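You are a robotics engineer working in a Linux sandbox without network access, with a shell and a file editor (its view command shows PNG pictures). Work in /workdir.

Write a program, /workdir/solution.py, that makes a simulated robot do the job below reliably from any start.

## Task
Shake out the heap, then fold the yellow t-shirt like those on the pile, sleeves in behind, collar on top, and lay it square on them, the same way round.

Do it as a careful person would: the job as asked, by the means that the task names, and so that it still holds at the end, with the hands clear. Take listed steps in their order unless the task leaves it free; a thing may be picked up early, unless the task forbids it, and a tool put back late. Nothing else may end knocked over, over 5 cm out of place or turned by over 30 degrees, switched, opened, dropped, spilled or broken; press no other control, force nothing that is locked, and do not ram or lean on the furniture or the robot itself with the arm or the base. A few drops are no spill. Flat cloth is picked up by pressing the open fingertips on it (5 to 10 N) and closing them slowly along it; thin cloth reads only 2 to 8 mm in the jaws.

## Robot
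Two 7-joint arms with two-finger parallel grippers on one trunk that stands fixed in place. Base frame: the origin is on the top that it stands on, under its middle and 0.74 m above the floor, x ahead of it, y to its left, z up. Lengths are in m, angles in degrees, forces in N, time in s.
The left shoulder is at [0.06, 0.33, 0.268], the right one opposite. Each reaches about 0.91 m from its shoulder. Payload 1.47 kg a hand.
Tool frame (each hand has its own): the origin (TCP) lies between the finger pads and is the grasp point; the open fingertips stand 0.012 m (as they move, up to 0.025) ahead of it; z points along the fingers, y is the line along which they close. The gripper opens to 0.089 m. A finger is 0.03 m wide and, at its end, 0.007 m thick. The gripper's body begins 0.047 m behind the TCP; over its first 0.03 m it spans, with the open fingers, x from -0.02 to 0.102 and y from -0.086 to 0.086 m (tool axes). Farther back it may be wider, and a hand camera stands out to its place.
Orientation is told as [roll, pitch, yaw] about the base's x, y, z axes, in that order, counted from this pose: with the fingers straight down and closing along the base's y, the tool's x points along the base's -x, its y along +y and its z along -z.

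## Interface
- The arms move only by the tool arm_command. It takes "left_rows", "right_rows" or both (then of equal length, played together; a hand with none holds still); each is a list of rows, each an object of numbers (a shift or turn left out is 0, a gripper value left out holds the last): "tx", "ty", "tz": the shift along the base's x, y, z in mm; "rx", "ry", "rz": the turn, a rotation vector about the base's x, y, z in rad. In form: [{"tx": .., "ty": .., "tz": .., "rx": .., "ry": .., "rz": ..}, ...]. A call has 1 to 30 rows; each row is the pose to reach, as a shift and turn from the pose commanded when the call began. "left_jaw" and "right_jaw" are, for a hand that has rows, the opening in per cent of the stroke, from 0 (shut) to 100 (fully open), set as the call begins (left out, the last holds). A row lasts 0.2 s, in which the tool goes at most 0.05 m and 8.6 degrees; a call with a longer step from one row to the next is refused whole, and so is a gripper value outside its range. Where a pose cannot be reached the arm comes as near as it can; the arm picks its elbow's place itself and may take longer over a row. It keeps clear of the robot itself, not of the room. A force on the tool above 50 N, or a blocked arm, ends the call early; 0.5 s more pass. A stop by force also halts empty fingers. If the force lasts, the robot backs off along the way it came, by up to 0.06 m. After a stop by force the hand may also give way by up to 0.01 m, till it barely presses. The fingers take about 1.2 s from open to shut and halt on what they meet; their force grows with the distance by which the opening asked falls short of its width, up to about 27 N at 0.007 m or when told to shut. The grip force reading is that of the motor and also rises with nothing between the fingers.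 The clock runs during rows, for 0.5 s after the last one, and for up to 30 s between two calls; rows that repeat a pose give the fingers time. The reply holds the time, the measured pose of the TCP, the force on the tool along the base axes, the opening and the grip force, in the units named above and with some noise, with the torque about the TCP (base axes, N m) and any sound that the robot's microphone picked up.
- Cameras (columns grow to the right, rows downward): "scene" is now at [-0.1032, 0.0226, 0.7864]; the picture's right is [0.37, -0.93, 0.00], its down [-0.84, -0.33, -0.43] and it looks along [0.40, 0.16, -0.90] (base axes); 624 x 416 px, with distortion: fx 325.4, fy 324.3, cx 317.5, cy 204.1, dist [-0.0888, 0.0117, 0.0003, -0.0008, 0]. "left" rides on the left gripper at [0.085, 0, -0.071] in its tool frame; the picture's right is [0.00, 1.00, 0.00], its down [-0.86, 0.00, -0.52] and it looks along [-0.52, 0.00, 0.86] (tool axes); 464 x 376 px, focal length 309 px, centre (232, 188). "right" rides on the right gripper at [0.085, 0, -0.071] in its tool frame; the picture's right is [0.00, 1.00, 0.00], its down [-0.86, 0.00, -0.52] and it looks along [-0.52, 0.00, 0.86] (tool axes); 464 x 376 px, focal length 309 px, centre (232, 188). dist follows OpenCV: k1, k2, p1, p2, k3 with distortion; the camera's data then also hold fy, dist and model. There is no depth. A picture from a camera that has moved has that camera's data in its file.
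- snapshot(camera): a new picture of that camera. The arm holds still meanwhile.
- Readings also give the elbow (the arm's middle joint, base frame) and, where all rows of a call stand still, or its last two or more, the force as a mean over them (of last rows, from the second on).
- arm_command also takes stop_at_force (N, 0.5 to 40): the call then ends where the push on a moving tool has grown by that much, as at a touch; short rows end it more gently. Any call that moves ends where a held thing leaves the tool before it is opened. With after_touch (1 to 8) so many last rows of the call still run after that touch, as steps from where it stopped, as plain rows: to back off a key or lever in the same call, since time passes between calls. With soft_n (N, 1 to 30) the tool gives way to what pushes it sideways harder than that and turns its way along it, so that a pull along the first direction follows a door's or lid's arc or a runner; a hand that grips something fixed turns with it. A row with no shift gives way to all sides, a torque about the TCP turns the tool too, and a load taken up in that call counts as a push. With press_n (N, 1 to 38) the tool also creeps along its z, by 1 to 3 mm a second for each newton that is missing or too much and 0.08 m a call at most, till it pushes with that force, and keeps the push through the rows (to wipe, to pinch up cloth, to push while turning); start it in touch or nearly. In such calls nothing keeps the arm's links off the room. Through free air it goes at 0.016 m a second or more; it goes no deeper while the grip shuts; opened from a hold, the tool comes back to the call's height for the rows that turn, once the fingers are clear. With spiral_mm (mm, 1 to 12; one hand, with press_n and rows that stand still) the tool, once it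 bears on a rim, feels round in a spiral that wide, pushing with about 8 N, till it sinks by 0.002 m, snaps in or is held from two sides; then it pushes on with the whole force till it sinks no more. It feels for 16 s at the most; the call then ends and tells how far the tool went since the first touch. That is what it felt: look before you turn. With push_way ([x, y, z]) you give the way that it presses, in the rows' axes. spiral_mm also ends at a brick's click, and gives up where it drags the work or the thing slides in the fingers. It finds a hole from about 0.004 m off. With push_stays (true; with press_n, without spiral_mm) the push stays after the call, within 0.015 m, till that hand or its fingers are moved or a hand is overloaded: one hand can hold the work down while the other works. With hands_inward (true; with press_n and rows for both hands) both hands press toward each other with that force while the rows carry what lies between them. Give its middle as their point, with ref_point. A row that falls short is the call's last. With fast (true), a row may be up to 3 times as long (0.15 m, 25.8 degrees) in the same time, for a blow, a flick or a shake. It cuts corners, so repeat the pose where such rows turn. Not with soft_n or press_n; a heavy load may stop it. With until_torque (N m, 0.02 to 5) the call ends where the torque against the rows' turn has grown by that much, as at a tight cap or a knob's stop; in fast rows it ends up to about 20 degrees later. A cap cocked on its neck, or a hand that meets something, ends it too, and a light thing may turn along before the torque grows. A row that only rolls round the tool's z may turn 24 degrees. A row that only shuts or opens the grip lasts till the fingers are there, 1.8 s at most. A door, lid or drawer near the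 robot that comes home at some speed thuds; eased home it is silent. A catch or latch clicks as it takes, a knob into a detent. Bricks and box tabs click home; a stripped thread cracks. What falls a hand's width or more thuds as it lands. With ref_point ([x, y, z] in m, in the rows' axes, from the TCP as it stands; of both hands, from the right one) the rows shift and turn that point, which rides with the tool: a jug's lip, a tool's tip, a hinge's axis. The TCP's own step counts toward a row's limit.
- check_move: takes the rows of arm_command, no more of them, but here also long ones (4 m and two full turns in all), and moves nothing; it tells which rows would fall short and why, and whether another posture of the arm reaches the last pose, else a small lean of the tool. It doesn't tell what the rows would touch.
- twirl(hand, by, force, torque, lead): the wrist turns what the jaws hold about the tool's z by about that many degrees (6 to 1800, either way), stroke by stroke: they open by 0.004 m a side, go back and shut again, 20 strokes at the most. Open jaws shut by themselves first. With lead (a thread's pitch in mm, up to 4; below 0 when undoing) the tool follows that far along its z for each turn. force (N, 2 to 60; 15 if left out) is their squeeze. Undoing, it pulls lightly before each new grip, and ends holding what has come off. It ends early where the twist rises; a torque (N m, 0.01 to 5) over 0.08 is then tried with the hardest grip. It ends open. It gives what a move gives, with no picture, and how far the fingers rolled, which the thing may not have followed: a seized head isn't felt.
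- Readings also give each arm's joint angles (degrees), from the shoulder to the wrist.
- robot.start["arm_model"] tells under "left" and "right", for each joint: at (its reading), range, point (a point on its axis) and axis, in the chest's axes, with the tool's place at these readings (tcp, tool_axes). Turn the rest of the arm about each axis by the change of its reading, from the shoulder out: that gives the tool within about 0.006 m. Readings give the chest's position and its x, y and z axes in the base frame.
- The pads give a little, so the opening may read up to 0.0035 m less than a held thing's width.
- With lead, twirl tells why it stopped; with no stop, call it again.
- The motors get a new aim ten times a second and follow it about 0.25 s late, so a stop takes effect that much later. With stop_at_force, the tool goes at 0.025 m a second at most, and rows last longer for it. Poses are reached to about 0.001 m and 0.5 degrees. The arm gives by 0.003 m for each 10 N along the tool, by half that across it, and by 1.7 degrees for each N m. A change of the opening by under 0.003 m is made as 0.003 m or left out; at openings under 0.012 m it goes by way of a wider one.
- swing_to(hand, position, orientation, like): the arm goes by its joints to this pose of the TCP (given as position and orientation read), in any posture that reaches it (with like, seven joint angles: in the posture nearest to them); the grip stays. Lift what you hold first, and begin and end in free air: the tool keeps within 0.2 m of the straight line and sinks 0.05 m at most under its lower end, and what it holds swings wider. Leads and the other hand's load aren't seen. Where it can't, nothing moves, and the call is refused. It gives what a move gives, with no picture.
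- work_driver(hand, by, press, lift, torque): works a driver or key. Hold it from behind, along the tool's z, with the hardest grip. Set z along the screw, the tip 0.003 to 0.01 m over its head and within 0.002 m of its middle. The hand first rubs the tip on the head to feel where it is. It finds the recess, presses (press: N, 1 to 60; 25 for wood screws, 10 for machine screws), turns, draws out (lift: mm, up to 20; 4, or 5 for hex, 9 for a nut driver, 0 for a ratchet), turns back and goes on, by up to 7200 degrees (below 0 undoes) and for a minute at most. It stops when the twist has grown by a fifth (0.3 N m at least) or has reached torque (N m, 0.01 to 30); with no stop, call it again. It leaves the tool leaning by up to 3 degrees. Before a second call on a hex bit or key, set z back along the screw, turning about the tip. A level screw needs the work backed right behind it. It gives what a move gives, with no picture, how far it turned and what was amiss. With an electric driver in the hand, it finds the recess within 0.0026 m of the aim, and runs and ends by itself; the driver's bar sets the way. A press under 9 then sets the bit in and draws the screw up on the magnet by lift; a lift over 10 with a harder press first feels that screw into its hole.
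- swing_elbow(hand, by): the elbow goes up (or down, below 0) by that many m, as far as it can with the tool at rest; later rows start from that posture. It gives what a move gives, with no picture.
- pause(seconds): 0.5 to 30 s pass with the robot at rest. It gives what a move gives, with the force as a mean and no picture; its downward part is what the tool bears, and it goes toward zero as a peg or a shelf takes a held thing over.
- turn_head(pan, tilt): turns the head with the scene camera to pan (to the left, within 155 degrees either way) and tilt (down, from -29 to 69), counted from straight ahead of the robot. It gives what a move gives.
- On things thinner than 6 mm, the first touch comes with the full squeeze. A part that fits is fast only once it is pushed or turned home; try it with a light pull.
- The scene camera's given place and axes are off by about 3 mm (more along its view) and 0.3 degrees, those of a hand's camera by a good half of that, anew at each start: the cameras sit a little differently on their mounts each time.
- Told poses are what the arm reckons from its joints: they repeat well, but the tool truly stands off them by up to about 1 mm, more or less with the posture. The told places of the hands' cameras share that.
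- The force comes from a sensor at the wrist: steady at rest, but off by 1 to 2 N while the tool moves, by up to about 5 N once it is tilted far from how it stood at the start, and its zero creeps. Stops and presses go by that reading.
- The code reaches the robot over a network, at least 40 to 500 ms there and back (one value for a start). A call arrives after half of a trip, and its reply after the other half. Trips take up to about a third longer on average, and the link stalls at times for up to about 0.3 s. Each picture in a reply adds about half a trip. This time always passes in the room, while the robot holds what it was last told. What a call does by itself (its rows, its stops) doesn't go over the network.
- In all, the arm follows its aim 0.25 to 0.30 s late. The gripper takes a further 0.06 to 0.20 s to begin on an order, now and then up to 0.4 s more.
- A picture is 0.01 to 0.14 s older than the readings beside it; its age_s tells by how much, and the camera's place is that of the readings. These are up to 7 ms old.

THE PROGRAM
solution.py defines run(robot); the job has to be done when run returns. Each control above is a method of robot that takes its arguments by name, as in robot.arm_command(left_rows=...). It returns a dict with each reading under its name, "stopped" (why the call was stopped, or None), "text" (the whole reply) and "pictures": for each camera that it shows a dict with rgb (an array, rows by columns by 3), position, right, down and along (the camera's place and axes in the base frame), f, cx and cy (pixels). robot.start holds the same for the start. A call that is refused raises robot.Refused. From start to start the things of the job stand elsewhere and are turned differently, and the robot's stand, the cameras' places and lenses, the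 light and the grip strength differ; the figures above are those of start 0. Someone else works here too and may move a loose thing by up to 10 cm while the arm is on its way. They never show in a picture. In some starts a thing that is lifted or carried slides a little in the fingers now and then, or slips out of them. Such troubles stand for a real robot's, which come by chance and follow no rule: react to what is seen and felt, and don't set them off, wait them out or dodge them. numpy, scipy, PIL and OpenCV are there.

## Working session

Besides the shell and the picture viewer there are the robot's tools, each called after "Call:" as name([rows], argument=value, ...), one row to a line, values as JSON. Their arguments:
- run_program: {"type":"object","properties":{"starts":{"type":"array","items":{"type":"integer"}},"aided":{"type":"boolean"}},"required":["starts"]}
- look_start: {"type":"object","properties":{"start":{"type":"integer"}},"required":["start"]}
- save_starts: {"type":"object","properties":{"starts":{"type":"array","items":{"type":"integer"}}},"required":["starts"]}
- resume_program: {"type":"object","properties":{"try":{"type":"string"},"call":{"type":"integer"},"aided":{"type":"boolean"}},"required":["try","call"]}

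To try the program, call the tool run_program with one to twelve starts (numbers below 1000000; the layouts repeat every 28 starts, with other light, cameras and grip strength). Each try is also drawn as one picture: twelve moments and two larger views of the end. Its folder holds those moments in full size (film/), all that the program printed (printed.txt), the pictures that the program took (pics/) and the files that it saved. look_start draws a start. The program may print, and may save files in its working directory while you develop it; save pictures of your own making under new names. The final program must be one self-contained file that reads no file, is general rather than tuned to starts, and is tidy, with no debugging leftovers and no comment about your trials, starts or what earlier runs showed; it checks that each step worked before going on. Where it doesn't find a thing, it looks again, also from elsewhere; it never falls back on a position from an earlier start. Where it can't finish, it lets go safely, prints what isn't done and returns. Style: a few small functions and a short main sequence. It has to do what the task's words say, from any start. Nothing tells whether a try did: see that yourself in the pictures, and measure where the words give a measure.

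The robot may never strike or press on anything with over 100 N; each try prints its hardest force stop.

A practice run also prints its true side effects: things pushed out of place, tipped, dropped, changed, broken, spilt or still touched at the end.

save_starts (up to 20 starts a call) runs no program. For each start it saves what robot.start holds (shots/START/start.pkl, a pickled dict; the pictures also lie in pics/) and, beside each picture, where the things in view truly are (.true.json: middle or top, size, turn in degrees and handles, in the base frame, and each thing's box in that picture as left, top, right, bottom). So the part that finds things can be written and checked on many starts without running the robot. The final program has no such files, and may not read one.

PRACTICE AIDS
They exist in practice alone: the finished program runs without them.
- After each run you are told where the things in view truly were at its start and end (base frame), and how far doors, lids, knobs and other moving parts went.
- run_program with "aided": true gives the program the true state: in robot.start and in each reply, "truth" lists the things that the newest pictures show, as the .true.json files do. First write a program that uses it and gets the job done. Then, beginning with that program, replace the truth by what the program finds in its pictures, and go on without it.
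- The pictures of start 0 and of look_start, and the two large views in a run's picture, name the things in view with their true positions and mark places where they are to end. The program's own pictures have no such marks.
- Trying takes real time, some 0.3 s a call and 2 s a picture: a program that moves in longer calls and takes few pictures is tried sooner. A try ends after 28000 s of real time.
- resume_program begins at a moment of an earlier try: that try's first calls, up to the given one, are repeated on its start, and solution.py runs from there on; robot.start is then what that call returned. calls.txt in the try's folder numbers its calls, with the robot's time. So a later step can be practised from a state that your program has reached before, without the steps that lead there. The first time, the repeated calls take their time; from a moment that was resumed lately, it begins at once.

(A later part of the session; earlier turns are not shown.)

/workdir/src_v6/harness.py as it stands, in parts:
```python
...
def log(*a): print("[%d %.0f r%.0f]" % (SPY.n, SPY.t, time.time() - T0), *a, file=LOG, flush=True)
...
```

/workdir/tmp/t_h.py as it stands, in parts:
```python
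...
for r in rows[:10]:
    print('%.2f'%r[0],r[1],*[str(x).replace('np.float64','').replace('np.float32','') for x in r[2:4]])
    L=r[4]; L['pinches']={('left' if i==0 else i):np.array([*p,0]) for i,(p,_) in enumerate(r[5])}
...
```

```bash
cd /workdir; grep -h "after pinch" runs/039_start459/log.txt | head -2 | cut -c1-400; echo; grep -h -B3 "blocked" runs/03[0-9]_start*/log.txt | grep -E "after pinch|blocked" | cut -c1-330; echo; for f in runs/03[5-9]_start*/log.txt; do grep -H SETBACK $f | cut -c1-200; done
```

```text
[20 39 r130] after pinch l [0.281, 0.037, 0.003, -45.9, -0.357, -0.207] gap=0.0032 F=[0.1, 0.5, 8.5] q=[49, 6, 3, 150, 0, 24, 7] | r [0.149, -0.09, 0.006, -46.001, 0.01, 0.566] gap=0.0039 F=[-0.2, 0.3, 6.6] q=[26, -20, 54, 170, 38, 26, 90] |
[46 96 r470] after pinch l [0.261, 0.167, 0.002, -15.9, -0.055, -0.192] gap=0.0037 F=[0.5, -1.5, 8.7] q=[-4, -18, 53, 170, 35, 25, -1] | r [0.181, -0.103, 0.002, -15.899, 0.398, 0.303] gap=0.0032 F=[0.4, 1.9, 7.9] q=[14, -20, 60, 170, 41, 27, 50] |

[174 389 r2521]   TEXT arm_command ['the left upper arm leant on something, up to 10 N', 'stops so far: 1', 'stopped in row 2 (left hand): the arm was blocked (arm near the other arm); the commanded pose is now the measured one']
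[46 96 r477]   TEXT arm_command ['stops so far: 1', "stopped in row 1 (right hand): the arm was blocked (arm near the robot's body); the commanded pose is now the measured one"]
[332 798 r4052] after pinch l [0.426, -0.051, 0.003, -79.101, -0.257, -0.253] gap=0.0023 F=[-1.6, 0.3, 7.5] q=[33, 29, 14, 115, -11, 37, -26] | r [0.173, -0.098, 0.004, -79.001, 0.453, 0.292] gap=0.0042 F=[0.9, -0.5, 8.6] q=[15, -21, 61, 169, 42, 28, 114] |
[333 799 r4068]   TEXT arm_command ['stops so far: 1', "stopped in row 1 (right hand): the arm was blocked (arm near the robot's body); the commanded pose is now the measured one"]
[46 96 r470] after pinch l [0.261, 0.167, 0.002, -15.9, -0.055, -0.192] gap=0.0037 F=[0.5, -1.5, 8.7] q=[-4, -18, 53, 170, 35, 25, -1] | r [0.181, -0.103, 0.002, -15.899, 0.398, 0.303] gap=0.0032 F=[0.4, 1.9, 7.9] q=[14, -20, 60, 170, 41, 27, 50] |
[47 96 r475]   TEXT arm_command ['stops so far: 1', "stopped in row 1 (right hand): the arm was blocked (arm near the robot's body); the commanded pose is now the measured one"]

runs/036_start392/log.txt:[105 235 r1476] SETBACK ('the hands cannot get to the cloth',) ['run:1031', 'fold:1016', 'shake_out:751', 'take:1115', 'take:575', 'hover_over:543']
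runs/036_start392/log.txt:[128 265 r1553] SETBACK ('a move of the arms fell short',) ['take:577', 'g:1080', 'pinch:569', 'shift:236', 'move:233', 'play:215']
runs/036_start392/log.txt:[134 271 r1608] SETBACK ('a move of the arms fell short',) ['fold:1023', 'g:1080', 'put_down:654', 'shift:236', 'move:233', 'play:215']
runs/036_start392/log.txt:[135 271 r1609] SETBACK ('a move of the arms fell short',) ['fold:1023', 'g:1080', 'put_down:655', 'withdraw:614', 'move:233', 'play:215']
runs/036_start392/log.txt:[243 501 r2900] SETBACK ('the hands cannot get to the cloth',) ['run:1031', 'fold:1012', 'lay_on_pile:890', 'take:1115', 'take:575', 'hover_over:543']
runs/036_start392/log.txt:[263 533 r2957] SETBACK ('the hands cannot get to the cloth',) ['run:1031', 'fold:1012', 'lay_on_pile:890', 'take:1115', 'take:575', 'hover_over:543']
runs/036_start392/log.txt:[351 718 r3908] SETBACK ('the hands cannot get to the cloth',) ['run:1031', 'fold:1016', 'shake_out:751', 'take:1115', 'take:575', 'hover_over:543']
runs/036_start392/log.txt:[370 750 r3950] SETBACK ('the hands cannot get to the cloth',) ['run:1031', 'fold:1016', 'shake_out:751', 'take:1115', 'take:575', 'hover_over:543']
runs/036_start392/log.txt:[428 865 r4428] SETBACK ('the shirt could not be folded',) ['_run_module_as_main:203', '_run_code:88', '<module>:74', 'run:1140', 'run:1036']
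runs/036_start395/log.txt:[217 431 r2839] SETBACK ('the hands cannot get to the cloth',) ['run:1031', 'fold:1012', 'lay_on_pile:890', 'take:1115', 'take:575', 'hover_over:543']
runs/036_start400/log.txt:[247 617 r3433] SETBACK ('the hands cannot get to the cloth',) ['run:1031', 'fold:1012', 'lay_on_pile:890', 'take:1115', 'take:575', 'hover_over:543']
runs/036_start400/log.txt:[267 655 r3479] SETBACK ('the hands cannot get to the cloth',) ['run:1031', 'fold:1012', 'lay_on_pile:890', 'take:1115', 'take:575', 'hover_over:543']
runs/036_start400/log.txt:[333 799 r4068] SETBACK ('a move of the arms fell short',) ['run:1031', 'fold:1016', 'shake_out:754', 'carry:254', 'move:233', 'play:215']
runs/036_start400/log.txt:[444 1078 r5287] SETBACK ('the shirt could not be folded',) ['_run_module_as_main:203', '_run_code:88', '<module>:74', 'run:1140', 'run:1036']
runs/036_start402/log.txt:[304 732 r3949] SETBACK ('a move of the arms fell short',) ['take:1115', 'take:577', 'g:1080', 'pinch:560', 'move:233', 'play:215']
runs/036_start402/log.txt:[329 794 r4019] SETBACK ('the hands cannot get to the cloth',) ['run:1031', 'fold:1016', 'shake_out:751', 'take:1115', 'take:575', 'hover_over:543']
runs/036_start402/log.txt:[458 1105 r5154] SETBACK ('the shirt could not be folded',) ['_run_module_as_main:203', '_run_code:88', '<module>:74', 'run:1140', 'run:1036']
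runs/036_start408/log.txt:[453 1039 r4876] SETBACK ('the shirt could not be folded',) ['_run_module_as_main:203', '_run_code:88', '<module>:74', 'run:1140', 'run:1036']
runs/036_start411/log.txt:[232 500 r3172] SETBACK ('the cloth slipped out of the fingers',) ['run:1140', 'run:1031', 'fold:1016', 'shake_out:756', 'shake:600', 'check_held:582']
runs/036_start418/log.txt:[182 407 r2923] SETBACK ('the fingers did not catch the cloth',) ['fold:1016', 'shake_out:751', 'take:1115', 'take:577', 'g:1080', 'pinch:570']
runs/036_start418/log.txt:[464 1042 r6139] SETBACK ('the shirt could not be folded',) ['_run_module_as_main:203', '_run_code:88', '<module>:74', 'run:1140', 'run:1036']
runs/039_start448/log.txt:[369 848 r4187] SETBACK ('a move of the arms fell short',) ['run:1048', 'fold:1033', 'shake_out:770', 'carry:254', 'move:233', 'play:215']
runs/039_start448/log.txt:[384 878 r4280] SETBACK ('the shirt could not be folded',) ['_run_module_as_main:203', '_run_code:88', '<module>:74', 'run:1161', 'run:1053']
runs/039_start452/log.txt:[194 431 r2592] SETBACK ('a move of the arms fell short',) ['lay:643', 'g:1097', 'let_go:617', 'shift:236', 'move:233', 'play:215']
runs/039_start455/log.txt:[364 762 r4051] SETBACK ('the hands cannot get to the cloth',) ['run:1161', 'run:1048', 'fold:1029', 'lay_on_pile:906', 'take:1132', 'take:586']
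runs/039_start455/log.txt:[376 778 r4072] SETBACK ('the shirt could not be folded',) ['_run_module_as_main:203', '_run_code:88', '<module>:74', 'run:1161', 'run:1053']
runs/039_start459/log.txt:[47 96 r475] SETBACK ('a move of the arms fell short',) ['run:1048', 'fold:1033', 'shake_out:770', 'carry:254', 'move:233', 'play:215']
runs/039_start459/log.txt:[122 248 r1337] SETBACK ('a move of the arms fell short',) ['run:1048', 'fold:1033', 'shake_out:770', 'carry:254', 'move:233', 'play:215']
runs/039_start459/log.txt:[200 402 r2275] SETBACK ('the cloth slipped out of the fingers',) ['run:1048', 'fold:1033', 'shake_out:771', 'g:1097', 'pull_taut:598', 'check_held:593']
runs/039_start459/log.txt:[336 667 r3882] SETBACK ('the shirt lies on the pile, but not neatly: forced',) ['_run_module_as_main:203', '_run_code:88', '<module>:74', 'run:1161', 'run:1055']
runs/039_start460/log.txt:[388 868 r4598] SETBACK ('the shirt could not be folded',) ['_run_module_as_main:203', '_run_code:88', '<module>:74', 'run:1161', 'run:1053']
runs/039_start468/log.txt:[232 488 r2825] SETBACK ('the hands cannot get to the cloth',) ['run:1161', 'run:1048', 'fold:1029', 'lay_on_pile:906', 'take:1132', 'take:586']
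runs/039_start468/log.txt:[248 509 r2850] SETBACK ('the hands cannot get to the cloth',) ['run:1161', 'run:1048', 'fold:1029', 'lay_on_pile:906', 'take:1132', 'take:586']
runs/039_start468/log.txt:[359 734 r3787] SETBACK ('the shirt could not be folded',) ['_run_module_as_main:203', '_run_code:88', '<module>:74', 'run:1161', 'run:1053']
runs/039_start473/log.txt:[389 870 r4566] SETBACK ('the shirt could not be folded',) ['_run_module_as_main:203', '_run_code:88', '<module>:74', 'run:1161', 'run:1053']
runs/039_start474/log.txt:[295 662 r4080] SETBACK ('the cloth slipped out of the fingers',) ['run:1048', 'fold:1033', 'shake_out:771', 'g:1097', 'pull_taut:598', 'check_held:593']
runs/039_start474/log.txt:[390 864 r4899] SETBACK ('the shirt could not be folded',) ['_run_module_as_main:203', '_run_code:88', '<module>:74', 'run:1161', 'run:1053']
```

```bash
cd /workdir; cat > tmp/q3.py <<'E'
import glob,re,numpy as np
rows=[]
for f in glob.glob('runs/03[3-9]_start*/log.txt'):
    L=open(f).read().splitlines()
    for i,l in enumerate(L):
        if 'after pinch' in l:
            blocked=any('blocked' in x for x in L[i+1:i+2])
            for h,m in zip('lr',re.findall(r'[lr] \[([^\]]*)\] gap=(\S+) F=\[[^\]]*\] q=\[([^\]]*)\]',l)):
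                w=eval(m[0]); q=eval(m[2]); s=1 if h=='l' else -1
                r=np.hypot(w[0]-0.06,w[1]-0.33*s); b=np.degrees(np.arctan2(-(w[1]-0.33*s)*s,w[0]-0.06))
                if w[2]<0.08 and r<0.3: rows.append((round(r,3),round(b),h,q[:4],m[1],blocked,round(np.hypot(w[4],w[5]))))
for r in sorted(rows): print(r)
E
python3 tmp/q3.py | cut -c1-120 | sed 's/np.float64//g' | awk 'NR%1==0' | head -130
```

```text
((0.158), 10, 'r', (-37, -25, 56, 170), '0.0030', False, 21)
((0.167), 76, 'r', (27, -26, 57, 169), '0.0032', False, 19)
((0.192), 7, 'r', (-42, -23, 60, 170), '0.0024', False, 13)
((0.192), 15, 'l', (-26, -26, 50, 172), '0.0036', False, 11)
((0.193), 83, 'l', (42, -27, 51, 172), '0.0020', False, 10)
((0.194), 14, 'l', (-26, -26, 51, 172), '0.0032', False, 11)
((0.195), 10, 'r', (-28, -26, 49, 172), '0.0032', False, 10)
((0.199), 31, 'l', (-2, -24, 42, 173), '0.0043', False, 9)
((0.204), -19, 'l', (-55, -26, 47, 173), '0.0048', False, 8)
((0.205), 53, 'l', (18, -24, 46, 173), '0.0036', False, 7)
((0.206), 46, 'r', (14, -24, 42, 174), '0.0024', False, 7)
((0.22), 34, 'r', (2, -23, 42, 174), '0.0032', False, 3)
((0.223), 38, 'l', (9, -22, 39, 175), '0.0046', False, 3)
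((0.224), 86, 'l', (56, -23, 42, 175), '0.0047', False, 2)
((0.225), 61, 'l', (30, -23, 42, 175), '0.0048', False, 2)
((0.225), 72, 'r', (118, -30, -62, 173), '0.0040', False, 2)
((0.226), 59, 'l', (28, -23, 43, 175), '0.0035', False, 2)
((0.229), 39, 'l', (10, -22, 41, 175), '0.0027', False, 1)
((0.229), 62, 'l', (31, -22, 42, 175), '0.0036', False, 1)
((0.229), 82, 'l', (51, -23, 43, 175), '0.0040', False, 1)
((0.23), 8, 'l', (54, -31, -64, 173), '0.0031', False, 0)
((0.232), 9, 'l', (51, -27, -57, 174), '0.0029', False, 0)
((0.235), 68, 'r', (39, -21, 40, 175), '0.0030', False, 1)
((0.236), 47, 'r', (16, -22, 43, 175), '0.0036', False, 0)
((0.237), 12, 'l', (-17, -20, 39, 174), '0.0045', False, 1)
((0.237), 63, 'r', (31, -22, 42, 174), '0.0048', False, 0)
((0.238), 15, 'r', (-17, -21, 43, 174), '0.0040', False, 0)
((0.238), 28, 'l', (-6, -23, 46, 174), '0.0049', False, 0)
((0.239), 55, 'r', (22, -21, 44, 174), '0.0032', False, 1)
((0.24), 5, 'l', (46, -24, -55, 173), '0.0032', False, 1)
((0.24), 44, 'r', (11, -21, 44, 174), '0.0035', False, 0)
((0.24), 75, 'l', (41, -20, 45, 174), '0.0023', False, 0)
((0.241), -35, 'l', (15, -30, -66, 171), '0.0029', False, 0)
((0.241), 72, 'l', (43, -20, 40, 174), '0.0036', False, 0)
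((0.244), 42, 'l', (7, -20, 46, 173), '0.0036', False, 0)
((0.245), 9, 'l', (58, -27, -64, 171), '0.0029', False, 0)
((0.245), 24, 'l', (-10, -20, 44, 173), '0.0044', False, 0)
((0.245), 51, 'l', (8, -42, 54, 170), '0.0019', False, 1)
((0.246), -8, 'l', (37, -23, -58, 171), '0.0048', False, 0)
((0.246), 26, 'l', (-11, -21, 48, 172), '0.0021', False, 0)
((0.246), 53, 'l', (16, -20, 49, 172), '0.0036', False, 0)
((0.246), 62, 'l', (24, -20, 50, 172), '0.0036', False, 0)
((0.247), -38, 'l', (12, -26, -64, 170), '0.0032', False, 0)
((0.247), 37, 'l', (2, -19, 45, 172), '0.0032', False, 0)
((0.247), 38, 'l', (3, -19, 46, 173), '0.0036', False, 0)
((0.247), 62, 'l', (24, -20, 49, 172), '0.0036', False, 0)
((0.247), 63, 'l', (23, -20, 51, 172), '0.0040', False, 1)
((0.247), 64, 'l', (24, -21, 52, 172), '0.0036', False, 0)
((0.247), 64, 'r', (27, -20, 48, 172), '0.0043', False, 0)
((0.248), -16, 'r', (-55, -20, 51, 172), '0.0027', False, 0)
((0.249), 16, 'r', (-23, -19, 49, 172), '0.0023', False, 1)
((0.249), 34, 'r', (-3, -19, 48, 172), '0.0044', False, 1)
((0.249), 60, 'r', (24, -19, 46, 172), '0.0021', False, 0)
((0.249), 61, 'r', (26, -19, 46, 172), '0.0042', False, 1)
((0.25), -38, 'l', (-74, -20, 47, 172), '0.0020', False, 0)
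((0.25), -13, 'l', (-54, -20, 52, 171), '0.0030', False, 0)
((0.25), -6, 'l', (-45, -19, 49, 172), '0.0036', False, 0)
((0.25), 3, 'l', (-34, -18, 47, 172), '0.0030', False, 0)
((0.25), 63, 'l', (23, -20, 51, 171), '0.0032', False, 0)
((0.251), -39, 'l', (13, -26, -66, 170), '0.0036', False, 0)
((0.251), -17, 'r', (-55, -18, 48, 171), '0.0023', False, 0)
((0.251), 15, 'r', (-24, -19, 49, 172), '0.0032', False, 1)
((0.251), 42, 'l', (4, -18, 48, 171), '0.0039', False, 0)
((0.251), 50, 'l', (13, -19, 48, 172), '0.0044', False, 1)
((0.252), -4, 'r', (-43, -19, 50, 171), '0.0028', False, 0)
((0.252), 3, 'l', (-34, -18, 48, 172), '0.0036', False, 0)
((0.252), 75, 'r', (31, -20, 55, 171), '0.0044', False, 0)
((0.253), -28, 'l', (21, -24, -63, 170), '0.0036', False, 0)
((0.253), -24, 'l', (21, -21, -56, 170), '0.0029', False, 0)
((0.253), 13, 'r', (42, -16, -36, 172), '0.0023', False, 0)
((0.254), 23, 'r', (-16, -19, 49, 171), '0.0036', False, 1)
((0.254), 33, 'r', (-7, -19, 50, 171), '0.0041', False, 0)
((0.254), 41, 'l', (2, -18, 49, 171), '0.0027', False, 0)
((0.254), 55, 'l', (14, -19, 53, 171), '0.0032', False, 0)
((0.255), 18, 'r', (-28, -21, 58, 170), '0.0024', False, 0)
((0.255), 53, 'l', (8, -20, 56, 170), '0.0036', False, 0)
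((0.255), 55, 'r', (11, -20, 55, 170), '0.0040', False, 0)
((0.256), 14, 'r', (-33, -21, 59, 170), '0.0047', False, 0)
((0.256), 34, 'l', (-11, -20, 57, 170), '0.0032', False, 1)
((0.256), 59, 'r', (12, -20, 59, 170), '0.0036', False, 0)
((0.256), 61, 'r', (14, -20, 59, 170), '0.0035', False, 0)
((0.256), 70, 'r', (26, -20, 54, 170), '0.0039', False, 1)
((0.257), -5, 'r', (-54, -20, 60, 169), '0.0040', False, 1)
((0.257), 16, 'r', (-30, -20, 57, 170), '0.0030', False, 0)
((0.257), 19, 'r', (-24, -18, 52, 170), '0.0037', False, 1)
((0.257), 62, 'r', (14, -20, 60, 170), '0.0032', True, 1)
((0.258), 27, 'l', (-25, -22, 64, 169), '0.0044', False, 1)
((0.258), 30, 'r', (-19, -21, 61, 170), '0.0040', False, 0)
((0.258), 32, 'r', (-17, -20, 61, 169), '0.0045', False, 1)
((0.258), 34, 'l', (-14, -20, 59, 169), '0.0024', False, 0)
((0.258), 36, 'l', (-12, -20, 59, 170), '0.0027', False, 1)
((0.258), 42, 'l', (-8, -22, 62, 169), '0.0036', False, 0)
((0.258), 60, 'r', (11, -21, 61, 170), '0.0042', False, 0)
((0.258), 64, 'r', (15, -21, 61, 169), '0.0042', True, 1)
((0.258), 70, 'r', (26, -19, 55, 170), '0.0036', False, 1)
((0.259), -7, 'l', (26, -15, -41, 170), '0.0036', False, 0)
((0.259), 38, 'l', (-10, -21, 60, 169), '0.0024', False, 1)
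((0.259), 39, 'l', (-4, -18, 53, 170), '0.0037', True, 0)
((0.26), 8, 'l', (-38, -19, 57, 170), '0.0024', False, 0)
((0.26), 23, 'r', (-29, -22, 64, 169), '0.0032', False, 0)
((0.26), 54, 'r', (5, -20, 60, 169), '0.0026', False, 1)
((0.261), 35, 'r', (-16, -21, 63, 169), '0.0045', False, 0)
((0.261), 54, 'r', (6, -21, 60, 169), '0.0022', False, 1)
((0.261), 63, 'r', (14, -19, 60, 169), '0.0032', False, 1)
((0.262), -34, 'l', (22, -24, -68, 168), '0.0029', False, 0)
((0.262), 23, 'l', (-32, -23, 68, 168), '0.0037', False, 1)
((0.262), 36, 'l', (-16, -22, 64, 168), '0.0028', False, 0)
((0.262), 54, 'r', (2, -22, 64, 169), '0.0027', False, 1)
((0.262), 61, 'r', (8, -22, 65, 169), '0.0028', False, 0)
((0.262), 61, 'r', (8, -22, 66, 168), '0.0036', False, 1)
((0.262), 67, 'r', (18, -20, 61, 169), '0.0027', False, 0)
((0.263), 25, 'r', (-31, -23, 68, 168), '0.0028', False, 0)
((0.264), 46, 'l', (-6, -20, 63, 168), '0.0032', False, 0)
((0.264), 54, 'r', (0, -22, 67, 168), '0.0024', False, 1)
((0.265), -87, 'l', (-28, -25, -72, 167), '0.0025', False, 0)
((0.265), 16, 'r', (77, -28, -75, 166), '0.0024', False, 0)
((0.265), 32, 'r', (-22, -21, 66, 168), '0.0036', False, 0)
((0.265), 46, 'l', (-8, -21, 66, 168), '0.0033', False, 0)
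((0.265), 46, 'l', (-6, -20, 63, 168), '0.0031', False, 0)
((0.266), 25, 'r', (-33, -23, 70, 167), '0.0029', False, 1)
((0.266), 67, 'r', (10, -24, 71, 167), '0.0040', False, 1)
((0.267), 27, 'r', (-28, -21, 66, 167), '0.0032', False, 0)
((0.267), 30, 'l', (-22, -25, 66, 169), '0.0049', False, 3)
((0.267), 48, 'l', (-7, -21, 66, 168), '0.0038', False, 1)
((0.267), 68, 'r', (19, -18, 60, 168), '0.0032', False, 1)
((0.268), 16, 'r', (-34, -18, 60, 168), '0.0043', False, 0)
((0.268), 46, 'l', (-9, -20, 66, 167), '0.0036', False, 0)
((0.268), 48, 'l', (-11, -24, 71, 167), '0.0040', False, 0)
((0.269), 53, 'l', (3, -41, 58, 165), '0.0030', False, 0)
((0.27), -5, 'l', (-64, -23, 72, 167), '0.0037', False, 1)
```

```bash
cd /workdir; python3 tmp/looks.py runs/039_start448 runs/039_start473 runs/039_start467 && python3 -c "
import cv2; im=cv2.imread('tmp/a.png'); print(im.shape)"; for s in 448 473 467; do grep -E "LOOK|find_flat|middle_p|choose_c" runs/039_start$s/log.txt | sed -E 's/^\[[0-9 r]*\] //' | cut -c1-130 | tail -n +14; echo; done
```

```text
(2176, 1904, 3)
find_flat -> [None, False]
LOOK 5 area 0.38 pile [0.456, 0.171, 139.0] {'top_z': 0.053, 'lies_open': 0.37} [('red', [0.452, 0.177], 139), ('blue', [0.446, 0.
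find_flat -> [None, False]
choose_corners -> [{'left': [0.302, 0.452], 'right': [0.163, 0.085]}, False]
LOOK 6 area 0.47 pile [0.456, 0.171, 139.0] {'top_z': 0.106, 'lies_open': 0.48} [('red', [0.452, 0.177], 139), ('blue', [0.446, 0.
find_flat -> [None, False]
choose_corners -> [{'left': [0.373, 0.3], 'right': [0.368, -0.004]}, np.False_]
LOOK 7 area 0.50 pile [0.456, 0.171, 139.0] {'top_z': 0.096, 'lies_open': 0.49} [('red', [0.452, 0.177], 139), ('blue', [0.446, 0.
find_flat -> [None, False]
choose_corners -> [{'left': [0.256, 0.481], 'right': [0.487, 0.34]}, np.False_]
LOOK 8 area 0.70 pile [0.456, 0.171, 139.0] {'top_z': 0.097, 'lies_open': 0.7} [('red', [0.454, 0.174], 138), ('blue', [0.449, 0.1
find_flat -> [None, np.False_]
choose_corners -> [{'left': [0.183, 0.166], 'right': [0.355, -0.04]}, np.True_]
LOOK 9 area 0.70 pile [0.456, 0.171, 139.0] {'top_z': 0.076, 'lies_open': 0.67} [('red', [0.454, 0.174], 138), ('blue', [0.449, 0.
find_flat -> [None, np.False_]
choose_corners -> [{'left': [0.268, 0.218], 'right': [0.206, -0.124]}, np.False_]
LOOK 10 area 0.48 pile [0.456, 0.171, 139.0] {'top_z': 0.076, 'lies_open': 0.48} [('red', [0.454, 0.174], 138), ('blue', [0.449, 0
find_flat -> [None, False]
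choose_corners -> [{'left': [0.248, 0.062], 'right': [0.439, -0.041]}, np.False_]
LOOK 11 area 0.56 pile [0.456, 0.171, 139.0] {'top_z': 0.077, 'lies_open': 0.55} [('red', [0.454, 0.174], 138), ('blue', [0.449, 0
find_flat -> [None, False]
choose_corners -> [{'left': [0.573, 0.288], 'right': [0.362, 0.021]}, np.True_]
LOOK 12 area 0.56 pile [0.456, 0.171, 139.0] {'top_z': 0.08, 'lies_open': 0.56} [('red', [0.454, 0.174], 138), ('blue', [0.449, 0.
find_flat -> [None, False]
choose_corners -> [{'left': [0.21, 0.128], 'right': [0.421, -0.025]}, np.True_]
LOOK 13 area 0.65 pile [0.456, 0.171, 139.0] {'top_z': 0.074, 'lies_open': 0.65} [('red', [0.454, 0.174], 138), ('blue', [0.449, 0
find_flat -> [None, False]
choose_corners -> [{'left': [0.269, 0.202], 'right': [0.197, -0.137]}, np.False_]
LOOK 14 area 0.36 pile [0.456, 0.171, 139.0] {'top_z': 0.051, 'lies_open': 0.37} [('red', [0.463, 0.181], 135), ('blue', [0.462, 0

find_flat -> [None, False]
LOOK 5 area 0.32 pile [0.444, 0.166, 161.0] {'top_z': 0.047, 'lies_open': 0.32} [('red', [0.442, 0.168], 161), ('blue', [0.436, 0.
find_flat -> [None, False]
choose_corners -> [{'left': [0.277, 0.475], 'right': [0.271, 0.08]}, False]
LOOK 6 area 0.59 pile [0.444, 0.166, 161.0] {'top_z': 0.073, 'lies_open': 0.59} [('red', [0.442, 0.168], 161), ('blue', [0.436, 0.
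find_flat -> [None, False]
choose_corners -> [{'left': [0.169, 0.132], 'right': [0.315, -0.155]}, np.False_]
LOOK 7 area 0.78 pile [0.444, 0.166, 161.0] {'top_z': 0.07, 'lies_open': 0.77} [('red', [0.442, 0.169], 161), ('blue', [0.437, 0.1
find_flat -> [[0.433, 0.13, 134.0], False]
middle_pinches -> [{'left': [0.518, 0.212, 134.0], 'right': [0.351, 0.051, 134.0]}, 5.827]
choose_corners -> [{'left': [0.612, 0.101], 'right': [0.429, -0.076]}, np.True_]
LOOK 8 area 0.77 pile [0.444, 0.166, 161.0] {'top_z': 0.061, 'lies_open': 0.76} [('red', [0.442, 0.169], 161), ('blue', [0.437, 0.
find_flat -> [None, np.True_]
choose_corners -> [{'left': [0.096, -0.031], 'right': [0.353, -0.215]}, np.False_]
LOOK 9 area 0.57 pile [0.444, 0.166, 161.0] {'top_z': 0.08, 'lies_open': 0.57} [('red', [0.442, 0.169], 161), ('blue', [0.437, 0.1
find_flat -> [None, False]
choose_corners -> [{'left': [0.194, 0.052], 'right': [0.319, -0.179]}, np.True_]
LOOK 10 area 0.61 pile [0.444, 0.166, 161.0] {'top_z': 0.078, 'lies_open': 0.61} [('red', [0.442, 0.169], 161), ('blue', [0.437, 0
find_flat -> [None, False]
choose_corners -> [{'left': [0.541, 0.007], 'right': [0.299, -0.179]}, np.True_]
LOOK 11 area 0.62 pile [0.444, 0.166, 161.0] {'top_z': 0.077, 'lies_open': 0.61} [('red', [0.442, 0.169], 161), ('blue', [0.437, 0
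find_flat -> [None, False]
choose_corners -> [{'left': [0.175, -0.029], 'right': [0.378, -0.189]}, np.False_]
LOOK 12 area 0.76 pile [0.444, 0.166, 161.0] {'top_z': 0.057, 'lies_open': 0.76} [('red', [0.442, 0.169], 161), ('blue', [0.437, 0
find_flat -> [None, False]
choose_corners -> [{'left': [0.364, 0.339], 'right': [0.231, 0.046]}, np.False_]
LOOK 13 area 0.61 pile [0.444, 0.166, 161.0] {'top_z': 0.073, 'lies_open': 0.61} [('red', [0.442, 0.169], 161), ('blue', [0.437, 0
find_flat -> [None, False]
choose_corners -> [{'left': [0.193, 0.024], 'right': [0.402, -0.153]}, np.False_]
LOOK 14 area 0.62 pile [0.444, 0.166, 161.0] {'top_z': 0.076, 'lies_open': 0.61} [('red', [0.449, 0.165], 159), ('blue', [0.442, 0

find_flat -> [None, False]
LOOK 5 area 0.30 pile [0.363, 0.135, 127.5] {'top_z': 0.063, 'lies_open': 0.33} [('red', [0.361, 0.139], 127), ('blue', [0.365, 0.
find_flat -> [None, False]
choose_corners -> [{'left': [0.504, 0.239], 'right': [0.438, -0.095]}, False]
LOOK 6 area 0.57 pile [0.363, 0.135, 127.5] {'top_z': 0.071, 'lies_open': 0.57} [('red', [0.361, 0.139], 127), ('blue', [0.365, 0.
find_flat -> [None, False]
choose_corners -> [{'left': [0.219, 0.039], 'right': [0.441, -0.044]}, np.True_]
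LOOK 7 area 0.62 pile [0.363, 0.135, 127.5] {'top_z': 0.079, 'lies_open': 0.61} [('red', [0.361, 0.139], 127), ('blue', [0.365, 0.
find_flat -> [None, False]
choose_corners -> [{'left': [0.485, 0.037], 'right': [0.204, -0.181]}, np.False_]
LOOK 8 area 0.40 pile [0.363, 0.135, 127.5] {'top_z': 0.097, 'lies_open': 0.42} [('red', [0.361, 0.139], 127), ('blue', [0.365, 0.
```

View /workdir/tmp/a.png

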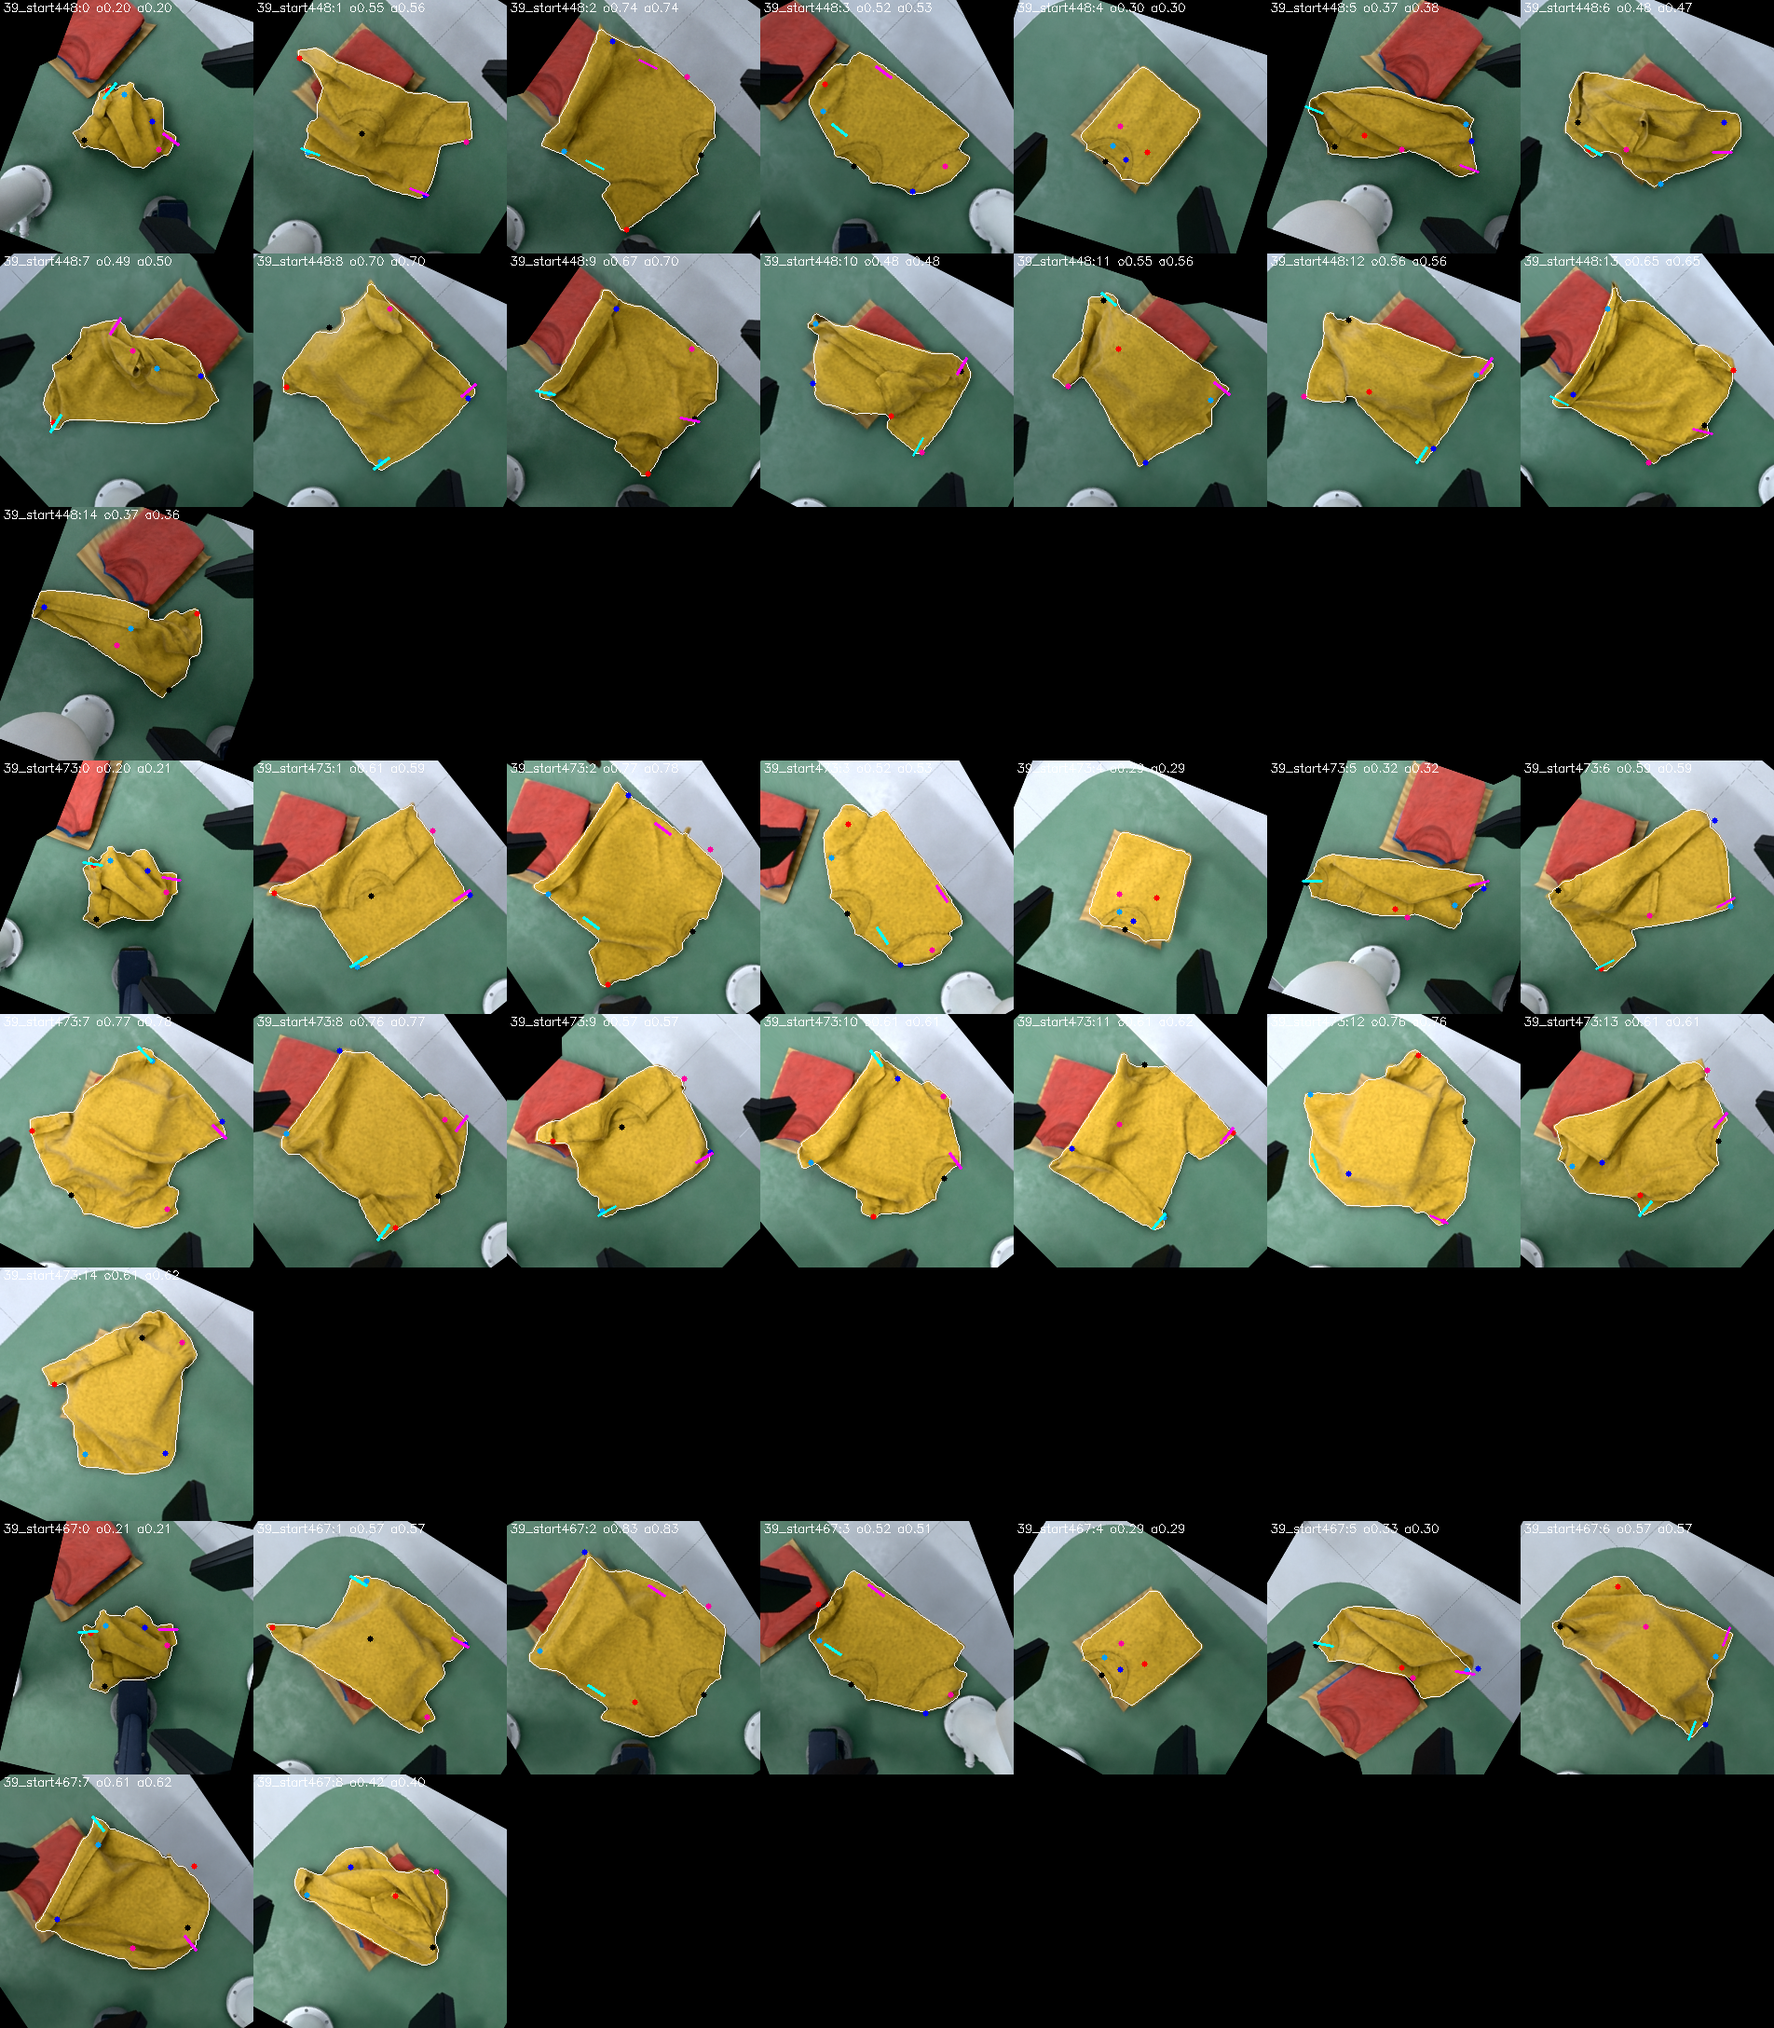

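```bash
cd /workdir; cat tmp/seq.py; cat tmp/t_flat.py | head -30
```

```text
"""seq.py PATTERN: per hold what was really taken (by the truth) and what came of it"""
import sys,re; sys.path.insert(0,'/workdir/tmp')
from t_flat import *
for pat in sys.argv[1:]:
  for d in sorted(glob.glob('/workdir/runs/'+pat)):
    Ls=pickle.load(open(d+'/looks.pkl','rb')); txt=open(d+'/log.txt').read().split(' LOOK ')[1:]; out=[]
    for i,(L,T) in enumerate(zip(Ls,txt)):
        s='%d:a%.0f'%(i,100*area_of(unpack(L['shirt']))/AREA)
        if L['pinches'] and L['truth'] and 'choose_corners' in T:
            t=ty(L); C=np.array([*t['own_corners'],t['neck']])[:,:2]; nm=[]
            for h in HANDS:
                dd=length(C-L['pinches'][h][:2]); nm.append(['H0','H1','S0','S1','N'][dd.argmin()] if dd.min()<0.055 else '?')
            s+=' '+'+'.join(nm)
        elif L['pinches']: s+=' CREASE' if re.search(r'find_half -> \[',T) else ' MID' if 'choose_corners' not in T else ' pair'
        if re.search(r'choose_corners.*True',T): s+='(hem)'
        if re.search(r'find_flat -> \[None, (np.)?True',T): s+='(down)'
        g=re.search(r'after pull_taut l \[([^\]]*)\].*\| r \[([^\]]*)\]',T)
        if g and 'MID' not in s: s+=' %.2f'%length(np.subtract(*[list(map(float,g.group(k).split(',')[:2])) for k in (1,2)]))
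        if 'SETBACK' in T: s+=' !'+re.search(r"SETBACK \('(.{18})",T).group(1)
        out.append(s)
    print(d.split('start')[-1],' | '.join(out))
import sys,glob,pickle,time; sys.path.insert(0,'/workdir/tmp')
from looks import *
def samples(pat):
    for d in sorted(glob.glob('/workdir/runs/'+pat)):
        try: Ls=pickle.load(open(d+'/looks.pkl','rb'))
        except Exception: continue
        for i,L in enumerate(Ls): yield d.split('/')[-1]+':%d'%i,L
def ty(L): return [t for t in L['truth'] if t['name']=='yellow t-shirt'][0]
if __name__=='__main__':
  for n,L in samples('012*'):
    sh=unpack(L['shirt']); tb=unpack(L['table']); t=ty(L); oc=np.array(t['own_corners'])[:,:2]
    if area_of(sh)<0.3*AREA: continue
    res=[]
    t0=time.time()
    for sa in (0.84,0.91,0.98):
      for sc in (0.86,0.96):
        lines=[np.array(l)*(sa,sc) for l in FLAT_OUTLINE]
        p,m_=fit_outline(sh,lines,centre_of(sh),0.064,np.arange(0,360,6),tb); res.append((round(m_,2),sa,sc,round(wrap(p[2]-azimuth(np.array(t['neck'][:2])-oc[:2].mean(0))))))
    print(n,t['lies_open'],sorted(res)[::-1][:3],round(time.time()-t0,1))
```

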